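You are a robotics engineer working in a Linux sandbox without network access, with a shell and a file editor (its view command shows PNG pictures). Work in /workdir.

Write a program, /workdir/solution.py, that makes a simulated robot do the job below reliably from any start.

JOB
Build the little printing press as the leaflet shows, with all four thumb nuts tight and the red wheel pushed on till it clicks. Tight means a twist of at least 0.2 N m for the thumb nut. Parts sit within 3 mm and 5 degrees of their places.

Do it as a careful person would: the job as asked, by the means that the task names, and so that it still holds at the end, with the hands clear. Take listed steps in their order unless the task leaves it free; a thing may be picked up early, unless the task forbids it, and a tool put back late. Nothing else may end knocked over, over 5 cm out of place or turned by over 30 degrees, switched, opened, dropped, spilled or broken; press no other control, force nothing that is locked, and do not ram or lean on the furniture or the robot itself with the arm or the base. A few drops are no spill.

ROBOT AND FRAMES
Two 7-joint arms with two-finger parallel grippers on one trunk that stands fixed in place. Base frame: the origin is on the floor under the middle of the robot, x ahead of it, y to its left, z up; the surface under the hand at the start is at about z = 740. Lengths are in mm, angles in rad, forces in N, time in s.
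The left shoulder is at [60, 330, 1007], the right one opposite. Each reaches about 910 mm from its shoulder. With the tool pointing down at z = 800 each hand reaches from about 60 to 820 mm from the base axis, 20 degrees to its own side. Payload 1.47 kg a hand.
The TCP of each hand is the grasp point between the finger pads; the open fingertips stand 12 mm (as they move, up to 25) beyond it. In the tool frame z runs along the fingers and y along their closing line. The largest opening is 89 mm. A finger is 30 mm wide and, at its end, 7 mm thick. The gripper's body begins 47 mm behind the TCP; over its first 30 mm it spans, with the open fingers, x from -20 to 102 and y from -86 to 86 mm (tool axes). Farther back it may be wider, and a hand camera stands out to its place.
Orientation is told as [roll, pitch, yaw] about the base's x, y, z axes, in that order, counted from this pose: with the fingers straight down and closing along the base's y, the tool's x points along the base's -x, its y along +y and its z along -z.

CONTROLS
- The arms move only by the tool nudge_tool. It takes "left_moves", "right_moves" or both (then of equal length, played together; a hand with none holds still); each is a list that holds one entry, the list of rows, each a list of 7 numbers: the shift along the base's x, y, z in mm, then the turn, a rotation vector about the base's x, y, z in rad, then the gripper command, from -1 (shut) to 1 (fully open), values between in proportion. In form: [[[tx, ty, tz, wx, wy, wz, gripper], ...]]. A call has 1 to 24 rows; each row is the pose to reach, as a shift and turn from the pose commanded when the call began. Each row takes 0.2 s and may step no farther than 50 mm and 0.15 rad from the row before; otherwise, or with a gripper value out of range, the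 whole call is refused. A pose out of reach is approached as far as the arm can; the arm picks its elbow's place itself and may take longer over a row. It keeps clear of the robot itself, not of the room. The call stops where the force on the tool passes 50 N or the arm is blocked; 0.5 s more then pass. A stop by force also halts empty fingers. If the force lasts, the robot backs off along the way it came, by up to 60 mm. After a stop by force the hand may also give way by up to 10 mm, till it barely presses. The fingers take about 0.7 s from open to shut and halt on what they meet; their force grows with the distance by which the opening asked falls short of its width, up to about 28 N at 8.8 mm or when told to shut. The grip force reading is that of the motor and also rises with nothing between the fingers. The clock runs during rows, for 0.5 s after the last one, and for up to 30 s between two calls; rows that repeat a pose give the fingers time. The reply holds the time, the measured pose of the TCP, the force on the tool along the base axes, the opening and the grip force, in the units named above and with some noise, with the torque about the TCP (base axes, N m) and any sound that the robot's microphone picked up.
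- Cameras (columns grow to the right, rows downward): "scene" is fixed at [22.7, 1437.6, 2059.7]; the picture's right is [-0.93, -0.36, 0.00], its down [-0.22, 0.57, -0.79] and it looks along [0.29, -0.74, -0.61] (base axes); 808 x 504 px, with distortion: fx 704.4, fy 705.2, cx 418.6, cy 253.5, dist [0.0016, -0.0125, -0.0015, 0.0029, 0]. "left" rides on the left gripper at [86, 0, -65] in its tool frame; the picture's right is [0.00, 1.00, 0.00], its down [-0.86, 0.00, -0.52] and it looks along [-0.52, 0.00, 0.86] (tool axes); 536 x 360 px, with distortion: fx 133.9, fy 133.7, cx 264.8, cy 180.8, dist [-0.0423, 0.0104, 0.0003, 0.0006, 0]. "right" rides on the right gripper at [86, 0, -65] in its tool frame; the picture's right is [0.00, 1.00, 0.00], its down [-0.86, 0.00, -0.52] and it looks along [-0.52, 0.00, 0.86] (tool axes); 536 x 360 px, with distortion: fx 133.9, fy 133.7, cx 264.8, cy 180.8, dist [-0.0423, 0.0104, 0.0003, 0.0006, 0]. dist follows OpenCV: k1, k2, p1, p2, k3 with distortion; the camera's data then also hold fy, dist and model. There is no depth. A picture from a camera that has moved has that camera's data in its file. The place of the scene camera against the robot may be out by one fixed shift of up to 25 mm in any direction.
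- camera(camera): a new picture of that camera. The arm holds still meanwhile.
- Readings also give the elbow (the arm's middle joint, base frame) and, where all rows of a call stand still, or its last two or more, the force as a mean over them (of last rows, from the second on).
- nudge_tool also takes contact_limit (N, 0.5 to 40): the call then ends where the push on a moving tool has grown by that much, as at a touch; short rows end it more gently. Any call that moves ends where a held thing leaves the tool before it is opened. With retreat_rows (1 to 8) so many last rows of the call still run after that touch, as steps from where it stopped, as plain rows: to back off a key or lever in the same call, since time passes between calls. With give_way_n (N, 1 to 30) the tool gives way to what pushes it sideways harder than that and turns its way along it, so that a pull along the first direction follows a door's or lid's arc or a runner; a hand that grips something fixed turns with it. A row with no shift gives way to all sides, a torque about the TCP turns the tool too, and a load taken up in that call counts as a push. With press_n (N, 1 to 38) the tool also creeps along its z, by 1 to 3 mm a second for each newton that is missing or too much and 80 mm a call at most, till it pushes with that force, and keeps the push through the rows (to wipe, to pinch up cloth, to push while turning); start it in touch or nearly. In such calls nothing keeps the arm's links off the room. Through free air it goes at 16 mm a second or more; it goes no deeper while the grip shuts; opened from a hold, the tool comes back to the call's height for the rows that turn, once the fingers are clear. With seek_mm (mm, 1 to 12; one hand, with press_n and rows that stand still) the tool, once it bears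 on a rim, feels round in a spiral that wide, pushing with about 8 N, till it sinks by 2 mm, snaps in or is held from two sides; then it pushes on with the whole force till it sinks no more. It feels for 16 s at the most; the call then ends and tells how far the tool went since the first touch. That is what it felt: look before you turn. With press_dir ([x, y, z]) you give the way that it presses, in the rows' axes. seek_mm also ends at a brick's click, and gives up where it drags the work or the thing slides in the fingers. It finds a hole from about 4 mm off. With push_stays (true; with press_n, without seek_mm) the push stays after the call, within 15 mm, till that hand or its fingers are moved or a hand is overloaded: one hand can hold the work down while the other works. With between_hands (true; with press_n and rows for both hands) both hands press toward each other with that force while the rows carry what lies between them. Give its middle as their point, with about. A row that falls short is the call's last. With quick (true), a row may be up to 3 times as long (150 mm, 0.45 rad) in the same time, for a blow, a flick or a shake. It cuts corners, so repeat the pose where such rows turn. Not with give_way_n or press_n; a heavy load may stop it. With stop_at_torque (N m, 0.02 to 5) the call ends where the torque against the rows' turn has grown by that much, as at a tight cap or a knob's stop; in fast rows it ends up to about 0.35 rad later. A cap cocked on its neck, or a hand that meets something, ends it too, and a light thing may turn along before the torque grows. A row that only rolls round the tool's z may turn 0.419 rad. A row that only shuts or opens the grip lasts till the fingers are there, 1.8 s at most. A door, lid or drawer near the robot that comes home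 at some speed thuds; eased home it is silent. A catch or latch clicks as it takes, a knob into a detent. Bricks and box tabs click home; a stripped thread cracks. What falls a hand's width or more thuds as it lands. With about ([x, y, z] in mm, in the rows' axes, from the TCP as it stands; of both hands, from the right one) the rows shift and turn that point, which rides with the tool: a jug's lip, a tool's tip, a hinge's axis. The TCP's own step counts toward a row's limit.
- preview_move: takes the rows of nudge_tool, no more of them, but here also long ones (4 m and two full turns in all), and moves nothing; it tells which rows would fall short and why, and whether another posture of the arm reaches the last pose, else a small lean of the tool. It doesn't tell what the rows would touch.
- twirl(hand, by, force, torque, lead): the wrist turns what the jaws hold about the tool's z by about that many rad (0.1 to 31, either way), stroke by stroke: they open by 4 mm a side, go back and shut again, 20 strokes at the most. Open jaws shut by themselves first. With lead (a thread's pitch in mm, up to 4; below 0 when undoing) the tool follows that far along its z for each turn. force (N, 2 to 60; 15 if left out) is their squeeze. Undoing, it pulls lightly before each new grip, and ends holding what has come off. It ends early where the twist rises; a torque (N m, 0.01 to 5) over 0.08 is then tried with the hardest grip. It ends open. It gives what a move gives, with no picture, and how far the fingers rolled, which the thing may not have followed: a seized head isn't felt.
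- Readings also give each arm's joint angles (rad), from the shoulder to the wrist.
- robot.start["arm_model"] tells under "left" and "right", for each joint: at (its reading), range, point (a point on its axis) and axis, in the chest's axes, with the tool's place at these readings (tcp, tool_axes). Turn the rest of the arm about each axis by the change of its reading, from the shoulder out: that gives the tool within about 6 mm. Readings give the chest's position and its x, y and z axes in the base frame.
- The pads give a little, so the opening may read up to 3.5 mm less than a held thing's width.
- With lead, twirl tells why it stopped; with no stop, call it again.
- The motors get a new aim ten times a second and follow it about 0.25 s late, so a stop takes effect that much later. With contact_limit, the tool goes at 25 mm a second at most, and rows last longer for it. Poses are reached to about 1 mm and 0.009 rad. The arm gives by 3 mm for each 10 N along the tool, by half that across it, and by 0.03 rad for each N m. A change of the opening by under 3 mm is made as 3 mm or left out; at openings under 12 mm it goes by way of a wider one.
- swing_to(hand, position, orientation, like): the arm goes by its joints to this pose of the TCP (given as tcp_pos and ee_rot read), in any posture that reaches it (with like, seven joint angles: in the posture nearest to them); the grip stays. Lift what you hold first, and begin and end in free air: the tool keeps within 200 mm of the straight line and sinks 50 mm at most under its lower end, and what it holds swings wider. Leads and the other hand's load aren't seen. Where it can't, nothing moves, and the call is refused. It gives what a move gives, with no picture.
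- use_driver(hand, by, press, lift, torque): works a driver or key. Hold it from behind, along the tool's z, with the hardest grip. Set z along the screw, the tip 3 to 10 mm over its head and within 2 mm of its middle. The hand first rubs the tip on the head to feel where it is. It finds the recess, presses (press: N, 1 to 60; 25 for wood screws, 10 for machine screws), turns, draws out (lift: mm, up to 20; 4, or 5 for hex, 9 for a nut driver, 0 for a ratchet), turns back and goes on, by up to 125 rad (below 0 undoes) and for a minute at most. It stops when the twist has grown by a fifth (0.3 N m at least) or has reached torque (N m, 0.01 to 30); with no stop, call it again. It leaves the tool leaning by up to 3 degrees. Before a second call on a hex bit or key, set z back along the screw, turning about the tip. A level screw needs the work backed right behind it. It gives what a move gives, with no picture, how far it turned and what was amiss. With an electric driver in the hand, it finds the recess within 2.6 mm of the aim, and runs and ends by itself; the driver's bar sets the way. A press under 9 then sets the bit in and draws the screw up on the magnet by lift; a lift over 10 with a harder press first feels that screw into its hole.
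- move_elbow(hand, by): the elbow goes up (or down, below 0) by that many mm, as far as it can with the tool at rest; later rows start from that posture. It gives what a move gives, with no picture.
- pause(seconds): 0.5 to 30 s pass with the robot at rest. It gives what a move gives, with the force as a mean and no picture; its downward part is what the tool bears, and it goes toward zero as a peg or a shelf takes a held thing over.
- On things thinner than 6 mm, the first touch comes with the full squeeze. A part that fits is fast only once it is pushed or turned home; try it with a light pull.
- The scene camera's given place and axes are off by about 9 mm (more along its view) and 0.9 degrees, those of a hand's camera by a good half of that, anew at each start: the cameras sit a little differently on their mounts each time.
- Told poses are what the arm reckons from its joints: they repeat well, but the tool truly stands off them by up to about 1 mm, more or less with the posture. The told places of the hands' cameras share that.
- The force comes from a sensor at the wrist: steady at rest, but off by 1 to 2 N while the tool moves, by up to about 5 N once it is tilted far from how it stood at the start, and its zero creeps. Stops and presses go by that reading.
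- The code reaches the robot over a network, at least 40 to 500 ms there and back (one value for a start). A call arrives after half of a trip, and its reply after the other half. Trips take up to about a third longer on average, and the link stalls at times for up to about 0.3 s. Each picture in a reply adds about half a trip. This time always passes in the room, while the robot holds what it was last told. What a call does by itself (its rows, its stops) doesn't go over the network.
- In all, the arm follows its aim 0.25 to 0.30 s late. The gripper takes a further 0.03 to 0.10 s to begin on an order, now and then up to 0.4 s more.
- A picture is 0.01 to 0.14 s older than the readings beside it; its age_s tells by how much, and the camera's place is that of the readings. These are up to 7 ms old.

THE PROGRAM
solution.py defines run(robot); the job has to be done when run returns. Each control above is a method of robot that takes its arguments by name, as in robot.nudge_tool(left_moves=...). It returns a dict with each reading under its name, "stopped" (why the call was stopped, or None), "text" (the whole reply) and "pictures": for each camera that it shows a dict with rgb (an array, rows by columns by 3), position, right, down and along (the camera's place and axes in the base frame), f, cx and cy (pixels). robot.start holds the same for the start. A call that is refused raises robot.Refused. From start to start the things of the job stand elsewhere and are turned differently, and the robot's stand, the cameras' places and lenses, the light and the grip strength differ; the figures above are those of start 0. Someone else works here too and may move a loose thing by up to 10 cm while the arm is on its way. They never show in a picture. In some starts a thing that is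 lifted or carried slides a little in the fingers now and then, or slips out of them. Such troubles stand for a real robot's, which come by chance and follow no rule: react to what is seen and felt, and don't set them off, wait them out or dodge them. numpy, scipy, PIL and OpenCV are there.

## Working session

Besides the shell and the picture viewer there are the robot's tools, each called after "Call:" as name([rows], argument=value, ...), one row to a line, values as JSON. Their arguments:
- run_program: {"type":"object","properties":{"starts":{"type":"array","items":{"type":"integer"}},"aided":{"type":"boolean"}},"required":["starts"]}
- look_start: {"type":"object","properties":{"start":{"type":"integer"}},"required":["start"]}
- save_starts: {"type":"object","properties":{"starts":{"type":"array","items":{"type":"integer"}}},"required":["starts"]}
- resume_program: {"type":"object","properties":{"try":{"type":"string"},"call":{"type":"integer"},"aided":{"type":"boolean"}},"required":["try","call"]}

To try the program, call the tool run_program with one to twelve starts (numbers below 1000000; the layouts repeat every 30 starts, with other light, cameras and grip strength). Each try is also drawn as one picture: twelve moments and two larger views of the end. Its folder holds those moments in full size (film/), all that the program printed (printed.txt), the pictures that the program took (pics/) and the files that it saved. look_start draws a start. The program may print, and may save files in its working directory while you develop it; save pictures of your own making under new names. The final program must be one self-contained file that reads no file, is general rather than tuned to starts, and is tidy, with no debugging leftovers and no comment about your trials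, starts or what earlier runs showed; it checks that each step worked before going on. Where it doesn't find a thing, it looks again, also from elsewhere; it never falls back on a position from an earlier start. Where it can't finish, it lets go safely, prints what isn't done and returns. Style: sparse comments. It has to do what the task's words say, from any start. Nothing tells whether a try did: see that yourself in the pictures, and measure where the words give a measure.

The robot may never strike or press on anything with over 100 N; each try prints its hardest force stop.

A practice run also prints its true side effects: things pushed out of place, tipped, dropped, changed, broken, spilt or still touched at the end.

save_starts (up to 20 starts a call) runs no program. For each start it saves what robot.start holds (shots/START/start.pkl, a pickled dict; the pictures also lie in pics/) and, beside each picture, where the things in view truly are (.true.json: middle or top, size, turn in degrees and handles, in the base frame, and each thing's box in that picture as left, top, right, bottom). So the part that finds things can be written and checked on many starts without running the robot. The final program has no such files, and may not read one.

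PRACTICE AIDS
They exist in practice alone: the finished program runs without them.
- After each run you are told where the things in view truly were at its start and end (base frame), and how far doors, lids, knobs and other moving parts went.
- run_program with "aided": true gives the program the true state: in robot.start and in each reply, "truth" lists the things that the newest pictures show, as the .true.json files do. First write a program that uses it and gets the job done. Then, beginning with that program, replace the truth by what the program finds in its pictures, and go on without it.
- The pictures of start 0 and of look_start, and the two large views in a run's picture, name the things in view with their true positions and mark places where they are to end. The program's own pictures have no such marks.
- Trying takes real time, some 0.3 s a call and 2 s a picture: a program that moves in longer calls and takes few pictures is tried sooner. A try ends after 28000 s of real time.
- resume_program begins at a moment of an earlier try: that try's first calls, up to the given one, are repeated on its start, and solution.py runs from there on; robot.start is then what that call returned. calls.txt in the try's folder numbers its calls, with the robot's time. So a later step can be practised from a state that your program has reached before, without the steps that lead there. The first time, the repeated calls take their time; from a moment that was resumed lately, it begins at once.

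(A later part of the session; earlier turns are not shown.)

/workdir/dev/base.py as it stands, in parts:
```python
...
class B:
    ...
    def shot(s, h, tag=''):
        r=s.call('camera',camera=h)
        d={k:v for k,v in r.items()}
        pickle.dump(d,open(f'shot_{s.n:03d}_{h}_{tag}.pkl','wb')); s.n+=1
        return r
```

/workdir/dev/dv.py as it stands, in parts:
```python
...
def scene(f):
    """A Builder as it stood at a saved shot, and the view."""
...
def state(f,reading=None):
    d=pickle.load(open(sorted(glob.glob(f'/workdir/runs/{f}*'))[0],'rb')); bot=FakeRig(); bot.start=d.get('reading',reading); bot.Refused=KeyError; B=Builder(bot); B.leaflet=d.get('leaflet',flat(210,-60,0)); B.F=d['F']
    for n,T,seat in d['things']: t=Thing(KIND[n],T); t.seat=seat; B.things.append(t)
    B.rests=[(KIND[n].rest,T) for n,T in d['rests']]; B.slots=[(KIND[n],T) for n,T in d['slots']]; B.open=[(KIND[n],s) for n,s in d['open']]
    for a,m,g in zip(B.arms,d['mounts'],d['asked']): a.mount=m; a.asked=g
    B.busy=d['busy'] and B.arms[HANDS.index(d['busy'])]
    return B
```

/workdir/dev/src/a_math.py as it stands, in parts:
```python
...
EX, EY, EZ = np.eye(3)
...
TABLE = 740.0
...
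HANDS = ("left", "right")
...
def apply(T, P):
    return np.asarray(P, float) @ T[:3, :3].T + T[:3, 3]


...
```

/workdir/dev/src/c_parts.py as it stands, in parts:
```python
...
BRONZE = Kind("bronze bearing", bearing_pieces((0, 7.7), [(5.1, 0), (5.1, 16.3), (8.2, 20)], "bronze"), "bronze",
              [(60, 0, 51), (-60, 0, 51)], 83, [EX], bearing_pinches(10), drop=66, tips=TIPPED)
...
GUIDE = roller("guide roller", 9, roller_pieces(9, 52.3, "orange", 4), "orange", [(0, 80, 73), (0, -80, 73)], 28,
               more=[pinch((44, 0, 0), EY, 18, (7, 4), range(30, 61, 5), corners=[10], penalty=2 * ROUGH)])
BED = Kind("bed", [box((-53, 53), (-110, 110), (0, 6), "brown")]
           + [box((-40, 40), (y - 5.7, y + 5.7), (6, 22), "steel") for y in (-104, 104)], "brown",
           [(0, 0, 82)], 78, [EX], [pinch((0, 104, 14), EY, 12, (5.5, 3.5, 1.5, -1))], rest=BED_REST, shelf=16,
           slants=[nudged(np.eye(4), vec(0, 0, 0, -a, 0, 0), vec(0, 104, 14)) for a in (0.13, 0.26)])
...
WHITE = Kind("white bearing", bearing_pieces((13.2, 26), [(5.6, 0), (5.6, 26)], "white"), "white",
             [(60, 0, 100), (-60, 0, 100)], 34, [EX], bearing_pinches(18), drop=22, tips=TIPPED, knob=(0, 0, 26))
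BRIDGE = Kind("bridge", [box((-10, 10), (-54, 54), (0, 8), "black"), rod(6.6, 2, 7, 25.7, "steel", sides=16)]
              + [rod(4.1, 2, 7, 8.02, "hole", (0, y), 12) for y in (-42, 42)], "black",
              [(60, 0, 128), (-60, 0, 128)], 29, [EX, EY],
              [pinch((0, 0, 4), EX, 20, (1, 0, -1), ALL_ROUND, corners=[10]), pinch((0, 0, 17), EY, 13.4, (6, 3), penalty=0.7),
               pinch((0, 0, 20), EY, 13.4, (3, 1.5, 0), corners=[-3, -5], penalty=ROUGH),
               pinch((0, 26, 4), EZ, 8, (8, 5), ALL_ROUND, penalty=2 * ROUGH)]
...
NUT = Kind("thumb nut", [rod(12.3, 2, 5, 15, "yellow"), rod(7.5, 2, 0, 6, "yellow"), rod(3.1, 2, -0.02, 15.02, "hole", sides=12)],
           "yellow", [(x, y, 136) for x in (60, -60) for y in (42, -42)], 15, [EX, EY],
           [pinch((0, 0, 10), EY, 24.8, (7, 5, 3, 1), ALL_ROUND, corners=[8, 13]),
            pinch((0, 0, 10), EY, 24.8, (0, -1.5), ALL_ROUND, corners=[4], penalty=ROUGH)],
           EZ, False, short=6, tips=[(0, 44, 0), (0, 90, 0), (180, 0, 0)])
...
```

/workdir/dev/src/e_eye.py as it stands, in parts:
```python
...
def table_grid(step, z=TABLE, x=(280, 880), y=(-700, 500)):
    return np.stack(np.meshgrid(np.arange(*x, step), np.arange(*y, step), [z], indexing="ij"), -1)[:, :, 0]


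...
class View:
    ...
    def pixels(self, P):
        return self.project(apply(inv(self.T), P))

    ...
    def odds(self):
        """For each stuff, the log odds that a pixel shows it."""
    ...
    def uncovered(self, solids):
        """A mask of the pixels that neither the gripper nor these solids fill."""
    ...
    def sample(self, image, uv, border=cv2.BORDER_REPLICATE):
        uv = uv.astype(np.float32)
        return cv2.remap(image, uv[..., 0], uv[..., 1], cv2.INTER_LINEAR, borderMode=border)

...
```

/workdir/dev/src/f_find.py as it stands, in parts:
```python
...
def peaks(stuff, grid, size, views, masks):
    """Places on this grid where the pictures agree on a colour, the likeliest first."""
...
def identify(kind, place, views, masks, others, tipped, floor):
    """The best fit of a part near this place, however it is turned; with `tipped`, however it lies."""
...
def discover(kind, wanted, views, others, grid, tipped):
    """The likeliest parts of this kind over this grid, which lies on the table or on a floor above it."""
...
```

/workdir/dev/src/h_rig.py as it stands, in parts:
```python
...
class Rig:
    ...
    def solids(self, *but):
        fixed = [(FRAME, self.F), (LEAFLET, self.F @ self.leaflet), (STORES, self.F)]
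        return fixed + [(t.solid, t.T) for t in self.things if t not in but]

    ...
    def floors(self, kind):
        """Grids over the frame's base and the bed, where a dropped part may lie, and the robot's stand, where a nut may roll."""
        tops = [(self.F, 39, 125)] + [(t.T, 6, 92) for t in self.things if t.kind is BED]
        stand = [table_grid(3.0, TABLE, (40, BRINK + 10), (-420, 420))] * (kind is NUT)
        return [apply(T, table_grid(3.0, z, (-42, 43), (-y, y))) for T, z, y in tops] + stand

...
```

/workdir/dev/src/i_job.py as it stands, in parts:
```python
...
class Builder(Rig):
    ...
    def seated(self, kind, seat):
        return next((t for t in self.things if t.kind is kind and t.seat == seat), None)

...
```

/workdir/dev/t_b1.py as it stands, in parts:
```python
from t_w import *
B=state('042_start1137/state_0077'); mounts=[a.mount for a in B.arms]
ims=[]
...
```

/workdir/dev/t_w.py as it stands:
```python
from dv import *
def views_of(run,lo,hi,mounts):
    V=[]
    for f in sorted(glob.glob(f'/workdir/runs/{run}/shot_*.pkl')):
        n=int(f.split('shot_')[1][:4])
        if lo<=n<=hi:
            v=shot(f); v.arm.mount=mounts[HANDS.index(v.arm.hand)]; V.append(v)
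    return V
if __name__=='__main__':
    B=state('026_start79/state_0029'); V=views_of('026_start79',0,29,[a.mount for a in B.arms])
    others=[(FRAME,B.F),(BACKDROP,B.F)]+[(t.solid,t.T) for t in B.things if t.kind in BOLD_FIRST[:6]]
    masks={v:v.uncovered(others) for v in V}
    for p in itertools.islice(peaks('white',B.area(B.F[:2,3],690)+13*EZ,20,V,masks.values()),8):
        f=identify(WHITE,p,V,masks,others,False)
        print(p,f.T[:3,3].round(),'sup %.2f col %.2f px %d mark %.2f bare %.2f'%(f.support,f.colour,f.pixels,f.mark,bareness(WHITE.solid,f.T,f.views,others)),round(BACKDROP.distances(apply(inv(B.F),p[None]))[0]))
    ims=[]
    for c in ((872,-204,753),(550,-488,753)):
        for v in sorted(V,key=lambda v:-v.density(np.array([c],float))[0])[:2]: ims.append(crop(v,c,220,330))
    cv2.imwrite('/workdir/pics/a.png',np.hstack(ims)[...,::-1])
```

```bash
cd /workdir/dev; cat src/c_parts.py; cat src/g_plan.py
```

```text
# ---------------------------------------------------------------- the gripper and the kit

def fingertip(gap):
    return np.sqrt(55 ** 2 - (gap / 2 - 9) ** 2) - 29.9


@functools.lru_cache(None)
def gripper(gap):
    g, t = gap / 2, fingertip(gap)
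    pieces = [prism([(-20, -47), (30, -47), (38, -90), (38, -170), (-38, -170), (-38, -104)], 1, -50, 50, "hand"),
              box((-55, -30), (-18, 18), (-113, -79), "hand"),
              rod(48, 2, -280, -165, "hand", sides=8)]
    swing = np.arcsin((g - 9) / 55)
    joint, elbow = (vec(35 + r * np.sin(swing + a), r * np.cos(swing + a) - 89) for r, a in ((55, 0), (50, 0.42)))
    links = [(g + 5, t - 44), joint + (1, 7), elbow + (3, 7), elbow + (7.5, 1), elbow + (7, -5), (45, -100), (14, -76)]
    links = cv2.convexHull(np.float32(links))[:, 0]
    finger = np.array([(g, t), (g + 7, t), (g + 17, t - 30), (g + 18, t - 44), (g, t - 44)])
    for s in (-1, 1):
        pieces += [prism(finger * (s, 1), 0, -15.3, 15.3, "hand"), prism(links * (s, 1), 0, -15, 15, "hand"),
                   box((-7, 7), (s * g, s * (g + 13.5)), (t - 30, t - 6.6), "hand")]
    camera = [box((76, 110), (-16, 16), (-98, -55), "hand"),
              prism([(30, -110), (80, -78), (92, -95), (30, -130)], 1, -14, 14, "hand")]
    return Solid(pieces + camera, 4.0), Solid(pieces[:1] + pieces[3:], 50.0)


def frame_pieces():
    half = [[(10.4, 50), (54, 50), (54, 128), (13.4, 128), (10.4, 123)],
            [(53, 50), (75.6, 50), (75.6, 84), (72.6, 88), (53, 88)],
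            [(74, 50), (86, 50), (86, 69), (74, 69)],
            [(84.4, 50), (104, 50), (104, 88), (87.4, 88), (84.4, 84)]]
    pieces = [box((-72, 72), (-125, 125), (0, 39), "wood")]
    for x in (-60, 60):
        pieces.append(box((x - 6, x + 6), (-104, 104), (38, 51), "green"))
        for s in (-1, 1):
            pieces += [prism(np.array(o) * (s, 1), 0, x - 6, x + 6, "green") for o in half]
            pieces.append(rod(3, 2, 127, 151, "steel", (x, s * 42), 12))
    return pieces


def bearing_pieces(floor, leg, stuff):
    """An H in plan; `leg` is the outline of one side of its U, without the flanges' outer edge."""
    half, top = leg[0][0], leg[-1][1]
    pieces = [box((-9.4, 9.4), (-half, half), floor, stuff)]
    for s in (-1, 1):
        pieces.append(prism(np.array(leg + [(10, top), (10, 0)]) * (s, 1), 0, -6.4, 6.4, stuff))
        for x in ((-9.4, -6.4), (6.4, 9.4)):
            pieces.append(prism(np.array(leg + [(15, top), (15, 0)]) * (s, 1), 0, *x, stuff))
    return pieces


def roller_pieces(radius, length, stuff, thick, end=-70.5):
    return [rod(thick, 0, end, 70.5, "steel", sides=12), rod(radius, 0, -length, length, stuff, sides=32)]


def wheel_pieces():
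    a = np.arange(31) * np.pi / 15
    u = np.c_[np.cos(a), np.sin(a)]
    pieces = [rod(11.5, 0, -9, 11.5, "red"), rod(9.3, 0, -11, -8, "cap", sides=16)]
    return pieces + [prism([p * 43, p * 52, q * 52, q * 43], 0, -5.6, 5.6, "red") for p, q in zip(u, u[1:])]


FRAME = Solid(frame_pieces())
LEAFLET = Solid([prism([(-6, 0), (190, 0), (190, 340), (86, 340)], 1, -235, 235, "paper")], 12.0)
STORES = Solid([box((255, 445), (-720, -460), (0, 120), "tins"), box((185, 345), (440, 620), (0, 20), "paper")], 12.0)
RACK = Solid([box((-41, 41), (-45, 45), (0, 11), "wood")], 5.0)
BED_REST = Solid([box((-66, 66), (-50, 50), (0, 16), "wood")], 5.0)
WHEEL_REST = Solid([box((-23, 23), (-46, 46), (0, 30), "wood")], 5.0)


ALL_ROUND = range(-180, 180, 5)
ROUGH = 2.0


class Kind:
    """How a sort of part looks, lies, may be pinched and goes into the frame.

    It comes to its seat against `way`, from `rise` off; it may be let go up to `drop` before it gets there,
    and is then still `short` of home. `play` holds the one or two axes along which it may have to be felt in.
    The closing fingers may swing it into one of its `slants`."""

    def __init__(self, name, pieces, stuff, seats, rise, play, pinches, spin=None, flips=True, way=EZ, drop=2, short=0,
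                 rest=None, shelf=0, tips=(), knob=None, slants=()):
        self.name, self.solid, self.stuff, self.seats, self.rise = name, Solid(pieces), stuff, seats, rise
        self.spin, self.flips, self.way, self.drop, self.short, self.knob = spin, flips, way, drop, short, knob
        self.rest, self.shelf, self.lies = rest, shelf, np.array([rot(np.radians(tip)) for tip in [(0, 0, 0), *tips]])
        self.width = min((self.solid.high - self.solid.low)[:2])
        spins = [np.eye(3)] if spin is None else [rot(spin * a) for a in np.radians(range(0, 360, 6))]
        self.turns = np.array([pose(R=rot(EZ * a) @ R) for a in (0, np.pi)[:1 + flips] for R in spins])
        self.slanted = np.array([turn @ slant for slant in (np.eye(4), *slants) for turn in self.turns])
        if len(play) == 1:
            self.rub = np.interp(np.arange(20), (0, 5, 15, 19), (0, 1, -1, 0))[:, None] * play[0]
        else:
            share = np.sqrt(np.arange(44) / 43)[:, None]
            self.rub = share * (np.cos(19 * share) * play[0] + np.sin(19 * share) * play[1])
        self.holds, self.widths, self.penalties = map(np.array, zip(*itertools.chain(*pinches)))

    @functools.lru_cache(None)
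    def fits(self, g):
        """Whether the part clears the hand in this grasp, but for the pads."""
        G, hand = self.holds[g], gripper(round(self.widths[g] + 4))[0]
        return min(hand.distance(apply(inv(G), self.solid.probes), 1), self.solid.distance(apply(G, hand.probes), 1)) > 0.1

    def lying(self, R, shelf=0):
        return pose(vec(0, 0, TABLE + shelf - (self.solid.corners @ R[2]).min()) - R @ self.solid.middle * (1, 1, 0), R)

    def like(self, T, other):
        """Of the poses that look the same as T, the nearest to the other."""
        return max(T @ self.turns, key=lambda M: np.sum(M[:3, :3] * other[:3, :3]))

    def toppled(self, T):
        """T turned the shortest way into one in which the part can lie."""
        ups = (self.lies @ self.turns[:, None, :3, :3])[..., 2, :].reshape(-1, 3)
        up = T[:3, :3] @ ups[(ups @ T[2, :3]).argmax()]
        return nudged(T, np.r_[0, 0, 0, unit(np.cross(up, EZ)) * np.arccos(min(up[2], 1))], self.solid.middle)


def pinch(centre, close, width, sinks, angles=range(-60, 61, 5), aside=0, corners=(), penalty=0):
    """Grasps that close on a part along `close`, lean about that line and sink past `centre`.

    Leaning fingers may also stand aside by one of `corners`, so that their low corner is at the part."""
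    for angle, (rank, sink), corner in itertools.product(np.radians(angles), enumerate(sinks), (0, *corners)):
        z = rot(close * angle) @ (EX if close[2] else -EZ)
        x = np.cross(close, z)
        if not corner or 0.1 < abs(x[2]) < 0.85:
            tcp = centre + (aside - corner * np.sign(x[2] * z[2])) * x + (sink - fingertip(width)) * z
            for sign in (1, -1):
                yield pose(tcp, np.c_[sign * x, sign * close, z]), width, penalty + 0.05 * rank + 0.03 * corner


def level(degrees):
    return rot(EZ * np.radians(degrees)) @ EX


def bearing_pinches(z):
    return [pinch((0, 0, z), EX, 18.7, (4, 2, 0, -2, -4), ALL_ROUND),
            pinch((0, 0, z), EY, 30, (6, 4, 1), ALL_ROUND, corners=[9], penalty=0.5)] \
        + [pinch((0, 0, z), level(a), 34.5, (4, 1), corners=[5], penalty=ROUGH) for a in (44, 58, 72, 108, 122, 136)]


def roller(name, radius, pieces, stuff, seats, rise, flips=True, more=()):
    pinches = [pinch((0, 0, 0), EY, 2 * radius, (0.3 * radius + 0.8, 0.25 * radius), corners=[8]), *more]
    return Kind(name, pieces, stuff, seats, rise, [EX], pinches, EX, flips, rest=RACK, shelf=8)


TIPPED = [(0, 90, 0), (90, 0, 0), (180, 0, 0)]
BRONZE = Kind("bronze bearing", bearing_pieces((0, 7.7), [(5.1, 0), (5.1, 16.3), (8.2, 20)], "bronze"), "bronze",
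              [(60, 0, 51), (-60, 0, 51)], 83, [EX], bearing_pinches(10), drop=66, tips=TIPPED)
DRIVE = roller("drive roller", 18, roller_pieces(18, 49.5, "steel", 5, -99) + [rod(9, 0, -79, -73, "steel", sides=12)],
               "steel", [(0, 0, 64)], 86, flips=False)
GUIDE = roller("guide roller", 9, roller_pieces(9, 52.3, "orange", 4), "orange", [(0, 80, 73), (0, -80, 73)], 28,
               more=[pinch((44, 0, 0), EY, 18, (7, 4), range(30, 61, 5), corners=[10], penalty=2 * ROUGH)])
BED = Kind("bed", [box((-53, 53), (-110, 110), (0, 6), "brown")]
           + [box((-40, 40), (y - 5.7, y + 5.7), (6, 22), "steel") for y in (-104, 104)], "brown",
           [(0, 0, 82)], 78, [EX], [pinch((0, 104, 14), EY, 12, (5.5, 3.5, 1.5, -1))], rest=BED_REST, shelf=16,
           slants=[nudged(np.eye(4), vec(0, 0, 0, -a, 0, 0), vec(0, 104, 14)) for a in (0.13, 0.26)])
TOP = roller("top roller", 20, roller_pieces(20, 49.5, "rubber", 4.6), "rubber", [(0, 0, 108)], 45)
WHITE = Kind("white bearing", bearing_pieces((13.2, 26), [(5.6, 0), (5.6, 26)], "white"), "white",
             [(60, 0, 100), (-60, 0, 100)], 34, [EX], bearing_pinches(18), drop=22, tips=TIPPED, knob=(0, 0, 26))
BRIDGE = Kind("bridge", [box((-10, 10), (-54, 54), (0, 8), "black"), rod(6.6, 2, 7, 25.7, "steel", sides=16)]
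              + [rod(4.1, 2, 7, 8.02, "hole", (0, y), 12) for y in (-42, 42)], "black",
              [(60, 0, 128), (-60, 0, 128)], 29, [EX, EY],
              [pinch((0, 0, 4), EX, 20, (1, 0, -1), ALL_ROUND, corners=[10]), pinch((0, 0, 17), EY, 13.4, (6, 3), penalty=0.7),
               pinch((0, 0, 20), EY, 13.4, (3, 1.5, 0), corners=[-3, -5], penalty=ROUGH),
               pinch((0, 26, 4), EZ, 8, (8, 5), ALL_ROUND, penalty=2 * ROUGH)]
              + [pinch((0, 0, 17), level(a), 13.4, (5, 2), corners=[8], penalty=ROUGH) for a in range(0, 180, 15)],
              drop=8, tips=[(0, 90, 0), (0, 101, 0), (159, 0, 0)])
NUT = Kind("thumb nut", [rod(12.3, 2, 5, 15, "yellow"), rod(7.5, 2, 0, 6, "yellow"), rod(3.1, 2, -0.02, 15.02, "hole", sides=12)],
           "yellow", [(x, y, 136) for x in (60, -60) for y in (42, -42)], 15, [EX, EY],
           [pinch((0, 0, 10), EY, 24.8, (7, 5, 3, 1), ALL_ROUND, corners=[8, 13]),
            pinch((0, 0, 10), EY, 24.8, (0, -1.5), ALL_ROUND, corners=[4], penalty=ROUGH)],
           EZ, False, short=6, tips=[(0, 44, 0), (0, 90, 0), (180, 0, 0)])
WHEEL = Kind("wheel", wheel_pieces(), "red", [(-90, 0, 64)], 24, [EY, EZ],
             [pinch((-4, 0, -0.7), EY, 22.6, (0,), range(-80, -24, 5), 15),
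              pinch((-4, 0, -0.7), EY, 22.6, (0,), range(-20, -9, 5), 15, penalty=0.6),
              pinch((4, 0, -0.7), EY, 22.6, (0,), range(25, 81, 5), -15, penalty=ROUGH),
              pinch((0, 0, 47.5), EX, 11.2, (7, 4), range(-20, 21, 5), penalty=0.5)], EX, False, -EX, drop=8, short=3,
             rest=WHEEL_REST, shelf=6, tips=[(0, a, 0) for a in (90, -90, 66, -66)], knob=(-5.6, 0, 0))
KINDS = (BRONZE, DRIVE, GUIDE, BED, TOP, WHITE, BRIDGE, NUT, WHEEL)
BOLD_FIRST = (WHEEL, BED, TOP, GUIDE, DRIVE, BRIDGE, WHITE, NUT, BRONZE)


class Thing:
    def __init__(self, kind, T):
        self.kind, self.solid, self.T = kind, kind.solid, T
        self.seat = self.hold = self.width = self.origin = None

    @property
    def middle(self):
        return apply(self.T, self.solid.middle)

    @property
    def floor(self):
        return max(apply(self.T, self.solid.corners)[:, 2].min(), TABLE)


# ---------------------------------------------------------------- choosing grasps

def over(kind, tool, height):
    """The tool on its way down to a part, which stays midway between the fingers; the wheel's rim needs a slanting way."""
    return shifted(tool, height * (-tool[:3, 2] if kind is WHEEL else unit(EZ - tool[2, 1] * tool[:3, 1])))


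def blocked(tools, gap, obstacles):
    """Which of these tool poses put a corner of the hand into the table or an obstacle."""
    corners = gripper(round(gap))[0].corners
    corners = np.c_[corners, np.ones(len(corners))][corners[:, 2] > -115].T
    hit = (tools[:, 2] @ corners).min(1) < TABLE + 1.4
    for B, TB in obstacles:
        if not hit.all() and np.linalg.norm(tools[0, :3, 3] - apply(TB, B.middle)) < B.radius + 230:
            free = np.nonzero(~hit)[0]
            Q = ((inv(TB) @ tools[free])[:, :3] @ corners).transpose(0, 2, 1)
            near = np.all((Q > B.low) & (Q < B.high), -1)
            hit[free[np.nonzero(near)[0][B.distances(Q[near]) < 1.4]]] = True
    return hit


class Stop:
    """All ways for one arm to stand at a part, to take it or to leave it; checked as they are asked for."""

    def __init__(self, arm, thing, T, obstacles, rise=None, way=EZ, drop=0, rough=True):
        self.arm, self.thing, self.obstacles, self.rise, self.way, self.drop = arm, thing, obstacles, rise, way, drop
        self.kind = kind = thing.kind
        self.ways = kind.turns if rise else kind.slanted
        self.parts = T @ self.ways
        lean = np.arccos(np.clip(-kind.holds[:, :3, 2] @ self.parts[:, 2, :3].T, -1, 1))
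        g, v = np.nonzero((lean < 1.15) & ((kind.penalties[:, None] < ROUGH) | rough))
        tools, lean = self.parts[v] @ kind.holds[g], lean[g, v]
        stretch = np.maximum(arm.stretch(tools), arm.stretch(shifted(tools, way * (rise or HOVER))))
        inward = np.sum(tools[:, :2, 0] * unit(arm.shoulder[:2] - tools[:, :2, 3]), -1)
        cost = lean ** 2 + 0.3 * lean + 0.01 * np.maximum(stretch - REACH + 20, 0) + 2 * np.maximum(inward - 0.9, 0)
        cost += arm.aversion(tools) + v // len(kind.turns)
        good = (stretch <= REACH) & arm.spans(tools)
        for width in set(kind.widths):
            chosen = np.nonzero(good & (kind.widths[g] == width))[0]
            for i in np.array_split(chosen, len(chosen) // 300 + 1):
                good[i] = ~blocked(shifted(tools[i], way * drop), width + 9, obstacles)
        self.grasps, self.turns, self.tools, self.cost = g[good], v[good], tools[good], cost[good]
        self.checked, self.detail = np.zeros(len(self.cost), bool), np.zeros(len(self.cost))

    def least(self):
        """For each grasp, the cost of its cheapest way."""
        least = np.full(len(self.kind.holds), np.inf)
        np.minimum.at(least, self.grasps, self.cost)
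        return least

    def cheapest(self, grasp):
        return np.where(self.grasps == grasp, self.cost, np.inf).argmin()

    def check(self, i):
        """Checks one way; like ways that aren't checked yet then count as less hopeful."""
        grasp, tool = self.grasps[i], self.tools[i]
        if not self.kind.fits(grasp):
            self.cost[self.grasps == grasp] = np.inf
            return 0
        extra, detail = (self.leaving if self.rise else self.taking)(tool, self.kind.widths[grasp])
        same = ~self.checked & (np.abs(self.tools - tool).max((1, 2)) < 1e-3)
        self.cost[same] += extra
        self.checked[same], self.detail[same] = True, detail
        self.cost[~self.checked] += 0.002 + 0.3 * min(extra, 0.3) * alike(self.tools[~self.checked], tool, 0.2)
        return 1

    def room(self, gap, *tools):
        least = 5.0
        for T in tools:
            if least > 1.4:
                least = min(least, clearance([(gripper(round(gap))[0], T)], self.obstacles, 5))
        return least

    def taking(self, tool, width):
        room = self.room(width, tool, shifted(tool, 15 * EZ))
        hover = over(self.kind, tool, HOVER)
        for spare in (24, 16, 10) if room > 1.4 and self.arm.stretch(hover) < REACH else ():
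            wide = self.room(width + spare, *(over(self.kind, tool, d) for d in (0, 20, 38, HOVER)))
            if wide > (3.5 if spare > 10 else 2):
                if self.arm.reaches([hover, tool], self.obstacles):
                    unseen = max(0.8 - showing(Thing(self.kind, self.parts[0]), hover, self.obstacles), 0)
                    return 0.01 * (24 - spare) + 0.04 * (10 - room - wide) + 0.6 * unseen, width + spare
                break
        return np.inf, 0

    def leaving(self, seated, width):
        drops = [d for d in (0, 2, 4, 6, 8, 10, 12, 14, 16, 19, 22, 28, 36, 46, 56, 66) if d <= self.drop]
        if self.room(width + 9, shifted(seated, self.way * self.drop)) > 1.4:
            for drop in drops:
                tool = shifted(seated, self.way * drop)
                room = self.room(width + 9, tool, tool @ flat(0, 0, -18))
                if room > (2.4 if drop < self.drop else 1.4):
                    room = min(room, self.room(width, *(shifted(seated, self.way * h) for h in np.linspace(drop, self.rise, 3))))
                    if room > 1.4 and self.arm.reaches([shifted(seated, self.way * self.rise), tool], self.obstacles):
                        return 0.02 * drop + 0.04 * (5 - room), drop
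        return np.inf, 0


class Plan:
    def __init__(self, source, target, i, j):
        self.source, self.arm, self.thing, self.grasp = source, source.arm, source.thing, source.grasps[i]
        self.hold, self.width = source.kind.holds[self.grasp], source.kind.widths[self.grasp]
        self.turn, self.gap = source.ways[source.turns[i]], source.detail[i]
        self.goal, self.drop, self.rise, self.way = target.parts[target.turns[j]], target.detail[j], target.rise, target.way


def graspable(arms, thing, obstacles):
    stops = [Stop(arm, thing, thing.T, obstacles) for arm in arms]
    return best_plan([(stop, stop) for stop in stops]) is not None


def lump(thing, way):
    """A stand-in for a part that is to slide this way: the fingers close round it anyhow, or push it, shut."""
    kind, P = copy.copy(thing.kind), apply(thing.T, thing.solid.corners)
    centre, spots, grasps = np.r_[thing.middle[:2], thing.floor + 8], [], []
    for close in map(level, range(0, 180, 15)):
        span = (P - centre) @ close
        if np.ptp(span) < 64:
            spots.append((centre + close * (span.max() + span.min()) / 2, close, np.ceil(np.ptp(span))))
    rear = centre - way * ((centre - P) @ way).max()
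    spots += [(rear - 16 * way, way, 0), (rear - 30 * way, np.cross(EZ, way), 0)]
    for (spot, close, width), lean, aside in itertools.product(spots, np.radians(range(-60, 61, 10)), range(-16, 17, 4)):
        z = rot(close * lean) @ -EZ
        x = np.cross(close, z)
        tip = spot + aside * np.cross(close, EZ) + (15.3 * abs(x[2]) - 5) * EZ
        if abs((spot - tip) @ x) < 14 and (spot - tip) @ z < 1:
            penalty = (not width) + 0.04 * abs((spot - tip) @ x) + 0.05 * max((spot - tip) @ z + 4, 0)
            grasps += [(pose(tip - fingertip(width) * z, np.c_[s * x, s * close, z]), width, penalty) for s in (1, -1)]
    holds, kind.widths, kind.penalties = map(np.array, zip(*grasps))
    kind.holds = inv(thing.T) @ holds
    kind.turns = kind.slanted = np.eye(4)[None]
    return Thing(kind, thing.T)


def best_plan(pairs, patience=600):
    """A cheap grasp that works at both stops of one of these pairs, or None."""
    least = {stop: stop.least() for pair in pairs for stop in pair}
    while patience > 0 and pairs:
        totals = np.array([least[a] + least[b] + a.kind.penalties for a, b in pairs])
        if not np.isfinite(totals.min()):
            break
        k, grasp = np.unravel_index(totals.argmin(), totals.shape)
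        a, b = pairs[k]
        i, j = a.cheapest(grasp), b.cheapest(grasp)
        if a.checked[i] and b.checked[j]:
            return Plan(a, b, i, j)
        stop, i = (b, j) if a.checked[i] else (a, i)
        patience -= stop.check(i)
        least[stop] = stop.least()
    return None
```

```bash
cd /workdir/dev; export OMP_NUM_THREADS=1 OPENBLAS_NUM_THREADS=1; cat > t_fl2.py <<'E'
from t_w import *
import itertools
def groups(run):
    fs=sorted(glob.glob(f'/workdir/runs/{run}/shot_*_search_near.pkl')); ns=[int(f.split('shot_')[1][:4]) for f in fs]; G=[]
    for f,n in zip(fs,ns):
        if G and len(G[-1])<3 and n-G[-1][-1][1]<6: G[-1].append((f,n))
        else: G.append([(f,n)])
    return [g for g in G if len(g)==3]
for run in sorted(r.split('/')[-1] for a in sys.argv[1:] for r in glob.glob(f'/workdir/runs/{a}*')):
    for g in groups(run)[:3]:
        B,a,v=scene(g[0][0][len('/workdir/runs/'):]); V=[shot(f) for f,n in g]
        if np.linalg.norm(v.tool[:2,3]-B.F[:2,3])>300: continue
        out=[]; t0=time.time()
        for kind in (BRONZE,WHITE,BRIDGE,NUT,GUIDE):
            for floor in B.floors(kind)[:1+bool(B.seated(BED,0))]:
                for f in discover(kind,1,V,B.solids(),floor,True):
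                    out.append(f'{kind.name[:6]} z{floor[0,0,2]-TABLE:.0f} {apply(f.T,kind.solid.middle).round()} m{f.mark:.2f} s{f.support:.2f} c{f.colour:.1f} px{f.pixels:.0f}')
        print(run,g[0][1],round(time.time()-t0),out,flush=True)
E
(timeout 560 python t_fl2.py 036 037 038 039 > o0.txt &  timeout 560 python t_fl2.py 040 041 042 > o1.txt; wait); cat o0.txt o1.txt | wc -l;  cat o0.txt o1.txt | grep -v '\[\]$'
```

```text
49
036_start1067 291 8 ['bronze z39 [666.  53. 798.] m0.23 s0.43 c2.0 px92']
040_start1111 79 5 ['thumb  z39 [ 623. -124.  786.] m0.91 s1.11 c2.8 px404']
040_start1113 503 8 ['bronze z88 [ 634. -190.  832.] m0.25 s0.45 c2.1 px329']
040_start1119 623 6 ['bronze z39 [ 699. -109.  785.] m0.14 s0.46 c1.1 px151', 'bronze z88 [659.  88. 834.] m0.13 s0.33 c1.9 px290']
040_start1120 313 8 ['bronze z39 [660. -99. 787.] m0.12 s0.32 c2.6 px390']
040_start1121 530 6 ['bronze z88 [ 639. -188.  839.] m0.35 s0.55 c2.3 px103']
040_start1121 546 6 ['bronze z88 [ 636. -189.  838.] m0.31 s0.51 c2.3 px99']
041_start1126 290 11 ['bronze z88 [663. 180. 838.] m0.12 s0.32 c2.1 px84']
041_start1127 324 5 ['white  z88 [698.  18. 843.] m0.11 s0.31 c2.8 px47']
041_start1133 249 2 ['bronze z39 [ 661. -152.  789.] m0.09 s0.29 c2.1 px83']
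042_start1137 37 3 ['bronze z39 [ 640. -147.  789.] m0.11 s0.45 c1.1 px840', 'thumb  z39 [ 647. -149.  791.] m0.31 s0.71 c0.8 px577']
042_start1137 49 3 ['bronze z39 [ 640. -147.  788.] m0.21 s0.46 c1.5 px613']
```

```bash
cd /workdir/dev; export OMP_NUM_THREADS=1 OPENBLAS_NUM_THREADS=1; cat > t_fl3.py <<'E'
from t_w import *
for run in sorted(r.split('/')[-1] for a in sys.argv[1:] for r in glob.glob(f'/workdir/runs/{a}*')):
    B=state(run+'/state_'); V=views_of(run,0,35,[a.mount for a in B.arms])
    out=[]
    for hand in HANDS:
        W=[v for v in V if v.arm.hand==hand and 'survey' in v.name and np.linalg.norm(v.tool[:2,3]-B.F[:2,3])<90][:3]
        if len(W)<2: continue
        others=B.solids(); floor=B.floors(BRONZE)[0]
        masks={v:v.uncovered([(S,T) for S,T in others if BRONZE.stuff in S.stuff]) for v in W}
        for p in itertools.islice(peaks('bronze',floor+EZ*10,20,W,masks.values()),4):
            f=identify(BRONZE,p,W,masks,others,True,39)
            if f and f.mark>-0.15: out.append(f'm{f.mark:.2f} s{f.support:.2f} c{f.colour:.1f} px{f.pixels:.0f}')
    print(run,out,flush=True)
E
(timeout 500 python t_fl3.py 040 037 > o0.txt &  timeout 500 python t_fl3.py 041 042 > o1.txt; wait); cat o0.txt o1.txt | wc -l;  cat o0.txt o1.txt | grep -v '\[\]$'
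```

```text
48
037_start1084 ['m-0.13 s0.07 c3.0 px641', 'm-0.10 s0.10 c3.0 px668', 'm-0.11 s0.09 c2.9 px671', 'm-0.14 s0.06 c2.5 px601', 'm-0.13 s0.07 c2.5 px603', 'm-0.13 s0.07 c2.5 px602', 'm-0.11 s0.09 c2.3 px644']
037_start1093 ['m-0.15 s0.12 c1.4 px672']
037_start1095 ['m-0.11 s0.09 c2.3 px686', 'm-0.11 s0.09 c1.7 px619']
037_start1096 ['m-0.11 s0.09 c2.2 px448']
037_start1098 ['m-0.13 s0.07 c2.9 px707', 'm-0.13 s0.07 c2.9 px705', 'm-0.13 s0.07 c2.9 px708', 'm-0.12 s0.08 c2.5 px597', 'm-0.12 s0.08 c2.5 px600', 'm-0.15 s0.05 c2.1 px625', 'm-0.09 s0.11 c2.4 px617']
037_start1099 ['m-0.10 s0.10 c1.8 px534', 'm-0.07 s0.13 c2.5 px410', 'm-0.07 s0.13 c2.5 px410']
037_start1100 ['m-0.09 s0.11 c2.1 px593', 'm-0.09 s0.11 c2.1 px593', 'm-0.06 s0.14 c2.4 px408']
037_start1101 ['m-0.07 s0.13 c2.1 px415']
037_start1103 ['m-0.12 s0.08 c2.0 px541', 'm-0.08 s0.12 c2.4 px478']
037_start1106 ['m-0.15 s0.05 c1.9 px600', 'm-0.15 s0.05 c1.9 px600']
037_start1107 ['m-0.12 s0.08 c1.9 px614', 'm-0.07 s0.13 c2.3 px443']
040_start1110 ['m-0.09 s0.13 c1.7 px697', 'm-0.06 s0.14 c1.8 px654']
040_start1111 ['m-0.12 s0.08 c1.8 px674', 'm-0.12 s0.08 c1.8 px674', 'm-0.11 s0.09 c1.8 px603', 'm-0.11 s0.09 c1.8 px603', 'm-0.13 s0.07 c1.7 px582']
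040_start1113 ['m-0.10 s0.10 c2.1 px704', 'm-0.10 s0.10 c1.9 px702', 'm-0.12 s0.08 c1.7 px691', 'm-0.12 s0.08 c1.7 px691']
040_start1114 ['m-0.11 s0.09 c2.3 px724', 'm-0.12 s0.08 c2.2 px705', 'm-0.07 s0.13 c1.8 px570', 'm-0.12 s0.08 c1.8 px584', 'm-0.09 s0.14 c1.6 px559']
040_start1115 ['m-0.08 s0.12 c2.2 px599', 'm-0.08 s0.12 c2.3 px571']
040_start1116 ['m-0.14 s0.06 c2.1 px658', 'm-0.12 s0.08 c1.9 px725']
040_start1117 ['m-0.14 s0.06 c2.4 px625', 'm-0.14 s0.06 c2.5 px599']
040_start1118 ['m-0.12 s0.08 c2.9 px777', 'm-0.15 s0.05 c2.9 px738', 'm-0.12 s0.08 c2.9 px774', 'm-0.14 s0.06 c2.4 px573', 'm-0.10 s0.10 c2.3 px568', 'm-0.12 s0.08 c2.4 px590']
040_start1119 ['m-0.14 s0.06 c1.8 px574', 'm-0.14 s0.06 c1.8 px571', 'm-0.12 s0.08 c1.8 px609']
040_start1120 ['m-0.10 s0.10 c2.0 px710', 'm-0.12 s0.08 c2.1 px682']
040_start1121 ['m-0.07 s0.13 c2.2 px574', 'm-0.06 s0.14 c2.2 px565']
041_start1122 ['m-0.15 s0.05 c2.4 px728', 'm-0.15 s0.05 c2.4 px726', 'm-0.13 s0.07 c2.0 px719', 'm-0.13 s0.07 c2.0 px644', 'm-0.11 s0.11 c1.7 px633', 'm-0.13 s0.08 c1.7 px609', 'm-0.13 s0.07 c1.9 px639']
041_start1123 ['m-0.05 s0.15 c1.9 px408']
041_start1124 ['m-0.09 s0.11 c2.1 px561']
041_start1125 ['m0.02 s0.22 c1.8 px345']
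041_start1126 ['m-0.11 s0.09 c2.8 px739', 'm-0.12 s0.08 c2.8 px710', 'm-0.13 s0.07 c2.5 px679', 'm-0.09 s0.11 c2.3 px608', 'm-0.15 s0.05 c2.0 px611', 'm-0.09 s0.11 c2.3 px609', 'm-0.09 s0.11 c2.3 px609']
041_start1127 ['m-0.14 s0.09 c1.6 px723', 'm-0.13 s0.07 c1.8 px598', 'm-0.15 s0.08 c1.6 px640']
041_start1128 ['m-0.06 s0.14 c2.1 px529', 'm-0.04 s0.16 c2.5 px436']
041_start1129 ['m-0.12 s0.08 c2.8 px634', 'm-0.13 s0.07 c2.7 px630', 'm-0.14 s0.06 c2.7 px622', 'm-0.14 s0.06 c1.9 px570', 'm-0.11 s0.09 c2.1 px586', 'm-0.11 s0.09 c2.1 px587', 'm-0.08 s0.12 c2.1 px613']
041_start1130 ['m-0.12 s0.08 c1.7 px596', 'm0.00 s0.20 c2.3 px420', 'm-0.09 s0.11 c2.5 px388']
041_start1131 ['m-0.14 s0.06 c1.9 px650', 'm-0.13 s0.07 c1.8 px651']
041_start1132 ['m-0.07 s0.13 c2.5 px455', 'm-0.11 s0.09 c2.3 px439']
041_start1133 ['m-0.13 s0.07 c1.8 px405']
042_start1134 ['m-0.12 s0.08 c2.1 px571', 'm-0.01 s0.19 c2.0 px407']
042_start1136 ['m-0.13 s0.07 c2.9 px675', 'm-0.12 s0.08 c2.9 px651', 'm-0.12 s0.08 c2.2 px592', 'm-0.11 s0.09 c2.1 px577', 'm-0.12 s0.08 c2.2 px600']
042_start1137 ['m-0.15 s0.05 c2.5 px673', 'm-0.12 s0.08 c2.4 px669']
042_start1141 ['m-0.15 s0.05 c2.0 px672', 'm-0.06 s0.14 c2.1 px470', 'm-0.13 s0.07 c1.9 px683']
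042_start1143 ['m-0.12 s0.08 c2.6 px745', 'm-0.13 s0.07 c2.9 px726', 'm-0.11 s0.09 c2.0 px591', 'm-0.14 s0.06 c2.1 px587']
042_start1144 ['m-0.07 s0.13 c1.9 px415', 'm-0.09 s0.11 c1.8 px433']
```

```bash
cd /workdir/dev; cat src/e_eye.py
```

```text
# ---------------------------------------------------------------- seeing

def table_grid(step, z=TABLE, x=(280, 880), y=(-700, 500)):
    return np.stack(np.meshgrid(np.arange(*x, step), np.arange(*y, step), [z], indexing="ij"), -1)[:, :, 0]


def paint(image, points, value):
    cv2.fillConvexPoly(image, cv2.convexHull(np.round(points * 8).astype(np.int32)), value, cv2.LINE_8, 3)


def screened(eye, P, solids):
    """Which of these points lie behind these solids."""
    hidden, rays, ranges = np.zeros(len(P), bool), unit(P - eye), np.linalg.norm(P - eye, axis=1)
    for S, T in solids:
        offset = apply(T, S.middle) - eye
        near = ~hidden & (np.linalg.norm(np.cross(rays, offset), axis=1) < S.radius) & (ranges > np.linalg.norm(offset) - S.radius)
        if near.any():
            hidden[near] = S.cast(apply(inv(T), eye), rays[near] @ T[:3, :3])[0] < ranges[near] - 1.0
    return hidden


def showing(thing, tool, others):
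    """The share of a part that the hand's camera would see from this tool pose."""
    P = apply(thing.T, thing.solid.probes[::len(thing.solid.probes) // 25])
    return 1 - screened(apply(tool, CAMERA), P, others).mean()


class View:
    """One picture of a hand camera."""

    def __init__(self, picture, arm):
        self.arm, self.tool, self.gap = arm, arm.T, arm.gap
        u, _, v = np.linalg.svd(np.array([picture["right"], picture["down"], picture["along"]], float).T)
        self.told = pose(picture["position"], u @ v)
        self.focal = vec(picture["f"], picture.get("fy", picture["f"]))
        self.centre = vec(picture["cx"], picture["cy"])
        self.lens = np.array(picture.get("dist", np.zeros(5)), float)
        self.rgb = np.asarray(picture["rgb"][:int(self.centre[1] + 0.74 * self.focal[1])], np.float32) / 255
        self.linear = self.rgb ** 2.2
        self.size = vec(*self.rgb.shape[1::-1])
        self.fingers = (gripper(round(self.gap))[1], self.tool)

    @property
    def T(self):
        return self.told @ self.arm.mount

    def project(self, Q):
        """Pixels of points that are given in the camera's frame."""
        k1, k2, p1, p2, k3 = self.lens
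        z = np.maximum(Q[..., 2], 1.0)
        x, y = Q[..., 0] / z, Q[..., 1] / z
        r2 = np.minimum(x * x + y * y, 6.5)
        f = 1 + r2 * (k1 + r2 * (k2 + r2 * k3))
        return np.stack([x * f + 2 * p1 * x * y + p2 * (r2 + 2 * x * x),
                         y * f + p1 * (r2 + 2 * y * y) + 2 * p2 * x * y], -1) * self.focal + self.centre

    def pixels(self, P):
        return self.project(apply(inv(self.T), P))

    def inside(self, uv, border=5):
        return np.all((uv > border) & (uv < self.size - border), -1)

    def density(self, P):
        """Pixels per square millimetre at these points, as the camera faces them; nil outside the picture."""
        Q = apply(inv(self.T), P)
        return self.inside(self.project(Q)) * self.focal.prod() / np.sum(Q ** 2, -1)

    def odds(self):
        """For each stuff, the log odds that a pixel shows it."""
        q = np.log(cv2.GaussianBlur(self.rgb, (0, 0), 0.6) + 0.02)
        tone = np.dstack([q[..., 0] - q[..., 1], q[..., 2] - q[..., 1], q[..., 1]])
        uv = self.pixels(table_grid(12.0)).reshape(-1, 2)
        samples = self.sample(tone, uv[None, self.inside(uv)])[0]
        table = np.median(samples[np.argsort(np.abs(samples[:, :2] - PINE) @ (2, 1))[:int(0.7 * len(samples))]], 0)
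        tone -= table
        bare = np.exp(-np.sum((tone / np.float32([0.07, 0.2, 1])) ** 2, 2, keepdims=True))
        small = cv2.resize(np.dstack([tone * bare, bare]), None, fx=0.25, fy=0.25, interpolation=cv2.INTER_AREA)
        small = cv2.GaussianBlur(small, (0, 0), 2.5) + 0.05 * cv2.GaussianBlur(small, (0, 0), 10)
        around = cv2.resize(small[..., :3] / (small[..., 3:] + 1e-3), tone.shape[1::-1])
        layer = np.tanh(np.dstack([tone - around, around + np.float32([0, 0, table[2] + 0.7])]) @ TONES[:-1] + TONES[-1])
        p = {stuff: np.exp(layer @ np.float32(w[:-1]) + w[-1]) for stuff, w in STUFFS.items()}
        total = sum(p.values())
        odds = {stuff: np.clip(np.log(a / (0.6 * p["table"] + 0.04 * (total - a) + 1e-9)), -3, 3) for stuff, a in p.items()}
        return {**odds, "cap": -odds["red"]}

    def uncovered(self, solids):
        """A mask of the pixels that neither the gripper nor these solids fill."""
        mask = np.ones(self.rgb.shape[:2], np.float32)
        for S, T in [self.fingers, *solids]:
            for rings, _ in S.pieces:
                Q = apply(inv(self.T) @ T, rings.reshape(-1, 3))
                a, b = Q[Q[:, 2] > 5, None], Q[Q[:, 2] <= 5]
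                if len(a):
                    cuts = a + (b - a) * (a[..., 2:] - 5) / (a[..., 2:] - b[:, 2:])
                    paint(mask, self.project(np.vstack([a[:, 0], cuts.reshape(-1, 3)])), 0)
        return mask

    def hidden(self, P, others):
        return screened(self.T[:3, 3], P, [self.fingers, *others])

    def edges(self, S, M, others, most=350):
        """The clean visible edges of S at pose M in the camera's frame: points, pixels, outward normals, stuffs."""
        eye = inv(M)[:3, 3]
        facing = np.einsum("nij,nj->ni", S.flanks, S.points - eye) < 0
        sharp = np.sum(S.flanks[:, 0] * S.flanks[:, 1], 1) < 0.8
        Q = apply(M, S.points)
        i = np.nonzero(((facing[:, 0] != facing[:, 1]) | facing[:, 0] & sharp) & self.inside(self.project(Q)))[0]
        i = i[::max(1, len(i) // (3 * most), int(0.5 * np.linalg.norm(eye - S.middle) / self.focal[0]))]
        ranges = np.linalg.norm(Q[i], axis=1)
        across = np.cross(unit(S.points[i] - eye), S.tangents[i])
        keep = (S.cast(eye, unit(S.points[i] - eye))[0] > ranges - 0.4) & (np.linalg.norm(across, axis=1) > 0.25)
        P, along, across = S.points[i][keep], S.tangents[i][keep], unit(across[keep])
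        uv = self.project(apply(M, P))
        normal = unit(self.project(apply(M, P + 0.1 * along)) - uv)[:, ::-1] * (-1, 1)
        pixel = across * (0.1 / np.sum((self.project(apply(M, P + 0.1 * across)) - uv) * normal, 1))[:, None]
        a, b, c, d = (S.cast(eye, unit(P + pixel * s - eye)) for s in (-1.5, -0.05, 0.05, 1.5))

        def same(p, q):
            smooth = (np.sum(p[2] * q[2], 1) > 0.75) & (np.abs(np.minimum(p[0], 1e4) - np.minimum(q[0], 1e4)) < 15)
            return (S.stuff[p[1]] == S.stuff[q[1]]) & ((p[1] < 0) | smooth)

        outline = S.stuff[b[1]] != S.stuff[c[1]]
        plain = (S.stuff[a[1]] == S.stuff[b[1]]) & (S.stuff[c[1]] == S.stuff[d[1]])
        keep = np.where(outline, plain, ~same(b, c) & same(a, b) & same(c, d))
        for s in (-2, 2):
            keep[keep] = ~self.hidden(apply(self.T @ M, (P + pixel * s)[keep]), others)
        flip = b[0] > c[0]
        normal[flip] *= -1
        stuff = S.stuff[np.where(flip, c[1], b[1])]
        keep &= stuff != "wood"
        return P[keep], uv[keep], normal[keep], stuff[keep], outline[keep]

    def sample(self, image, uv, border=cv2.BORDER_REPLICATE):
        uv = uv.astype(np.float32)
        return cv2.remap(image, uv[..., 0], uv[..., 1], cv2.INTER_LINEAR, borderMode=border)

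    def steps(self, uv, normal, stuff, outline, reach):
        """Offset and strength of the likeliest colour step along each normal; an outline has its stuff within."""
        s = np.arange(-reach - 1, reach + 1.01, 0.25)
        line = uv[:, None] + s[:, None] * normal[:, None]
        profile = sum(self.sample(self.linear, line + k * normal[:, None, ::-1] * (-1, 1)) for k in (-1, 0, 1)) / 3
        ahead, behind, s = profile[:, 6:], profile[:, :-6], s[3:-3]
        slope = np.linalg.norm(ahead - behind, axis=2)
        contrast = np.linalg.norm(np.log((ahead + 0.015) / (behind + 0.015)), axis=2)
        peak = (slope[:, 1:-1] >= slope[:, 2:]) & (slope[:, 1:-1] > slope[:, :-2])
        fitting = np.full(contrast.shape, 0.6 if reach <= 4 else 0.0)
        for name in STUFFS.keys() & set(stuff[outline]):
            i = outline & (stuff == name)
            within, beyond = (self.sample(self.odds[name], line[i, 3:-3] + d * normal[i, None]) for d in (-1.3, 1.3))
            fitting[i] = np.clip(0.45 + 0.1 * within + 0.15 * (within - beyond), 0.1, 1)
        merit = peak * (np.minimum(contrast, 1) * fitting * np.exp(-(s / reach) ** 2))[:, 1:-1]
        row, j = np.arange(len(uv)), merit.argmax(1) + 1
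        left, top, right = slope[row, j - 1], slope[row, j], slope[row, j + 1]
        offset = s[j] + np.clip(0.125 * (left - right) / np.minimum(left - 2 * top + right, -1e-9), -0.25, 0.25)
        return offset, np.clip(contrast[row, j] / 0.4, 0, 1) ** 2 * fitting[row, j] * (merit.max(1) > 0)


def align(S, views, place, sigma, reaches, others=()):
    """Fits parameters so that the edges of S at place(x, k), in camera k's frame, lie on those in the pictures.

    Also tells what share of the outline was met, and the parameters' remaining spread."""
    sigma = np.array(sigma, float)
    x, support, H = np.zeros(len(sigma)), 0.0, np.eye(len(sigma))
    for reach in reaches:
        found = []
        for k, view in enumerate(views):
            P, uv, normal, stuff, outline = view.edges(S, place(x * sigma, k), others)
            if len(P):
                offset, weight = view.steps(uv, normal, stuff, outline, reach)
                found.append((k, P, uv + normal * offset[:, None], normal, weight, outline))
        if not found:
            return x * sigma, 0.0, sigma

        def misses(y):
            return np.concatenate([np.sum((views[k].project(apply(place(y * sigma, k), P)) - uv) * n, 1)
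                                   for k, P, uv, n, _, _ in found])

        weight, outline = (np.concatenate([f[j] for f in found]) for j in (4, 5))
        miss = misses(x)
        J = np.array([misses(x + 1e-3 * e) - miss for e in np.eye(len(x))]).T * 1e3
        step = np.zeros(len(x))
        for scale in reach * np.linspace(0.6, 0.25, 6):
            w = weight / (1 + ((miss + J @ step) / max(scale, 0.5)) ** 2) ** 2 / (0.25 * reach) ** 2 / 3
            H = J.T @ (J * w[:, None]) + np.eye(len(x))
            step = -np.linalg.solve(H, J.T @ (w * miss) + x)
        x = x + step
        support = float(np.sum(weight * np.exp(-((miss + J @ step) / 0.8) ** 2)) / (np.where(outline, 1, 0.6).sum() + 3))
    return x * sigma, support, np.sqrt(np.diag(np.linalg.inv(H))) * sigma


def settle(S, T, views, sigma, reaches=(3, 2, 1.5, 1.5), others=()):
    cameras = [inv(view.T) for view in views]
    d, support, spread_ = align(S, views, lambda x, k: cameras[k] @ nudged(T, x, S.middle), sigma, reaches, others)
    return nudged(T, d, S.middle), support, spread_


def calibrate(views, F, reaches):
    """Finds the frame's pose together with the camera's true place on its hand."""
    arm = views[0].arm
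    cameras = [view.T for view in views]
    sigma = [6, 6, 0.3, 0.001, 0.001, 0.03] + [4, 4, 5, 0.01, 0.01, 0.01] + [0.3, 0.3, 0.3, 1e-3, 1e-3, 1e-3] * len(views)

    def place(x, k):
        return inv(cameras[k] @ twist(x[6:12]) @ twist(x[12 + 6 * k:18 + 6 * k])) @ F @ twist(x[:6])

    x, support, _ = align(FRAME, views, place, sigma, reaches)
    arm.mount = arm.mount @ twist(x[6:12])
    return F @ twist(x[:6]), support
```

```bash
cd /workdir/dev; export OMP_NUM_THREADS=1 OPENBLAS_NUM_THREADS=1; cat > t_b2.py <<'E'
from t_w import *
B=state('042_start1137/state_0077'); mounts=[a.mount for a in B.arms]
V=views_of('042_start1137',37,41,mounts)+views_of('042_start1137',49,53,mounts)
B2=state('037_start1098/state_'); W=[v for v in views_of('037_start1098',0,35,[a.mount for a in B2.arms]) if np.linalg.norm(v.tool[:2,3]-B2.F[:2,3])<90][:6]
rows=[]
for BB,VV in ((B,V),(B2,W)):
    floor=BB.floors(BRONZE)[0]; g=apply(BB.F,table_grid(1.0,49,(-60,60),(-130,130)))
    a=[];b=[]
    for v in VV:
        uv=v.pixels(g); a.append((np.clip(v.sample(v.rgb,uv),0,1)**0.7*255).astype(np.uint8)); o=v.sample(v.odds['bronze'],uv)
        b.append(np.repeat(np.clip(128+o*40,0,255).astype(np.uint8)[...,None],3,2))
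    rows+= [np.hstack(a),np.hstack(b)]
cv2.imwrite('/workdir/pics/a.png',np.vstack(rows)[...,::-1])
E
python t_b2.py
```

```text
(no output)
```

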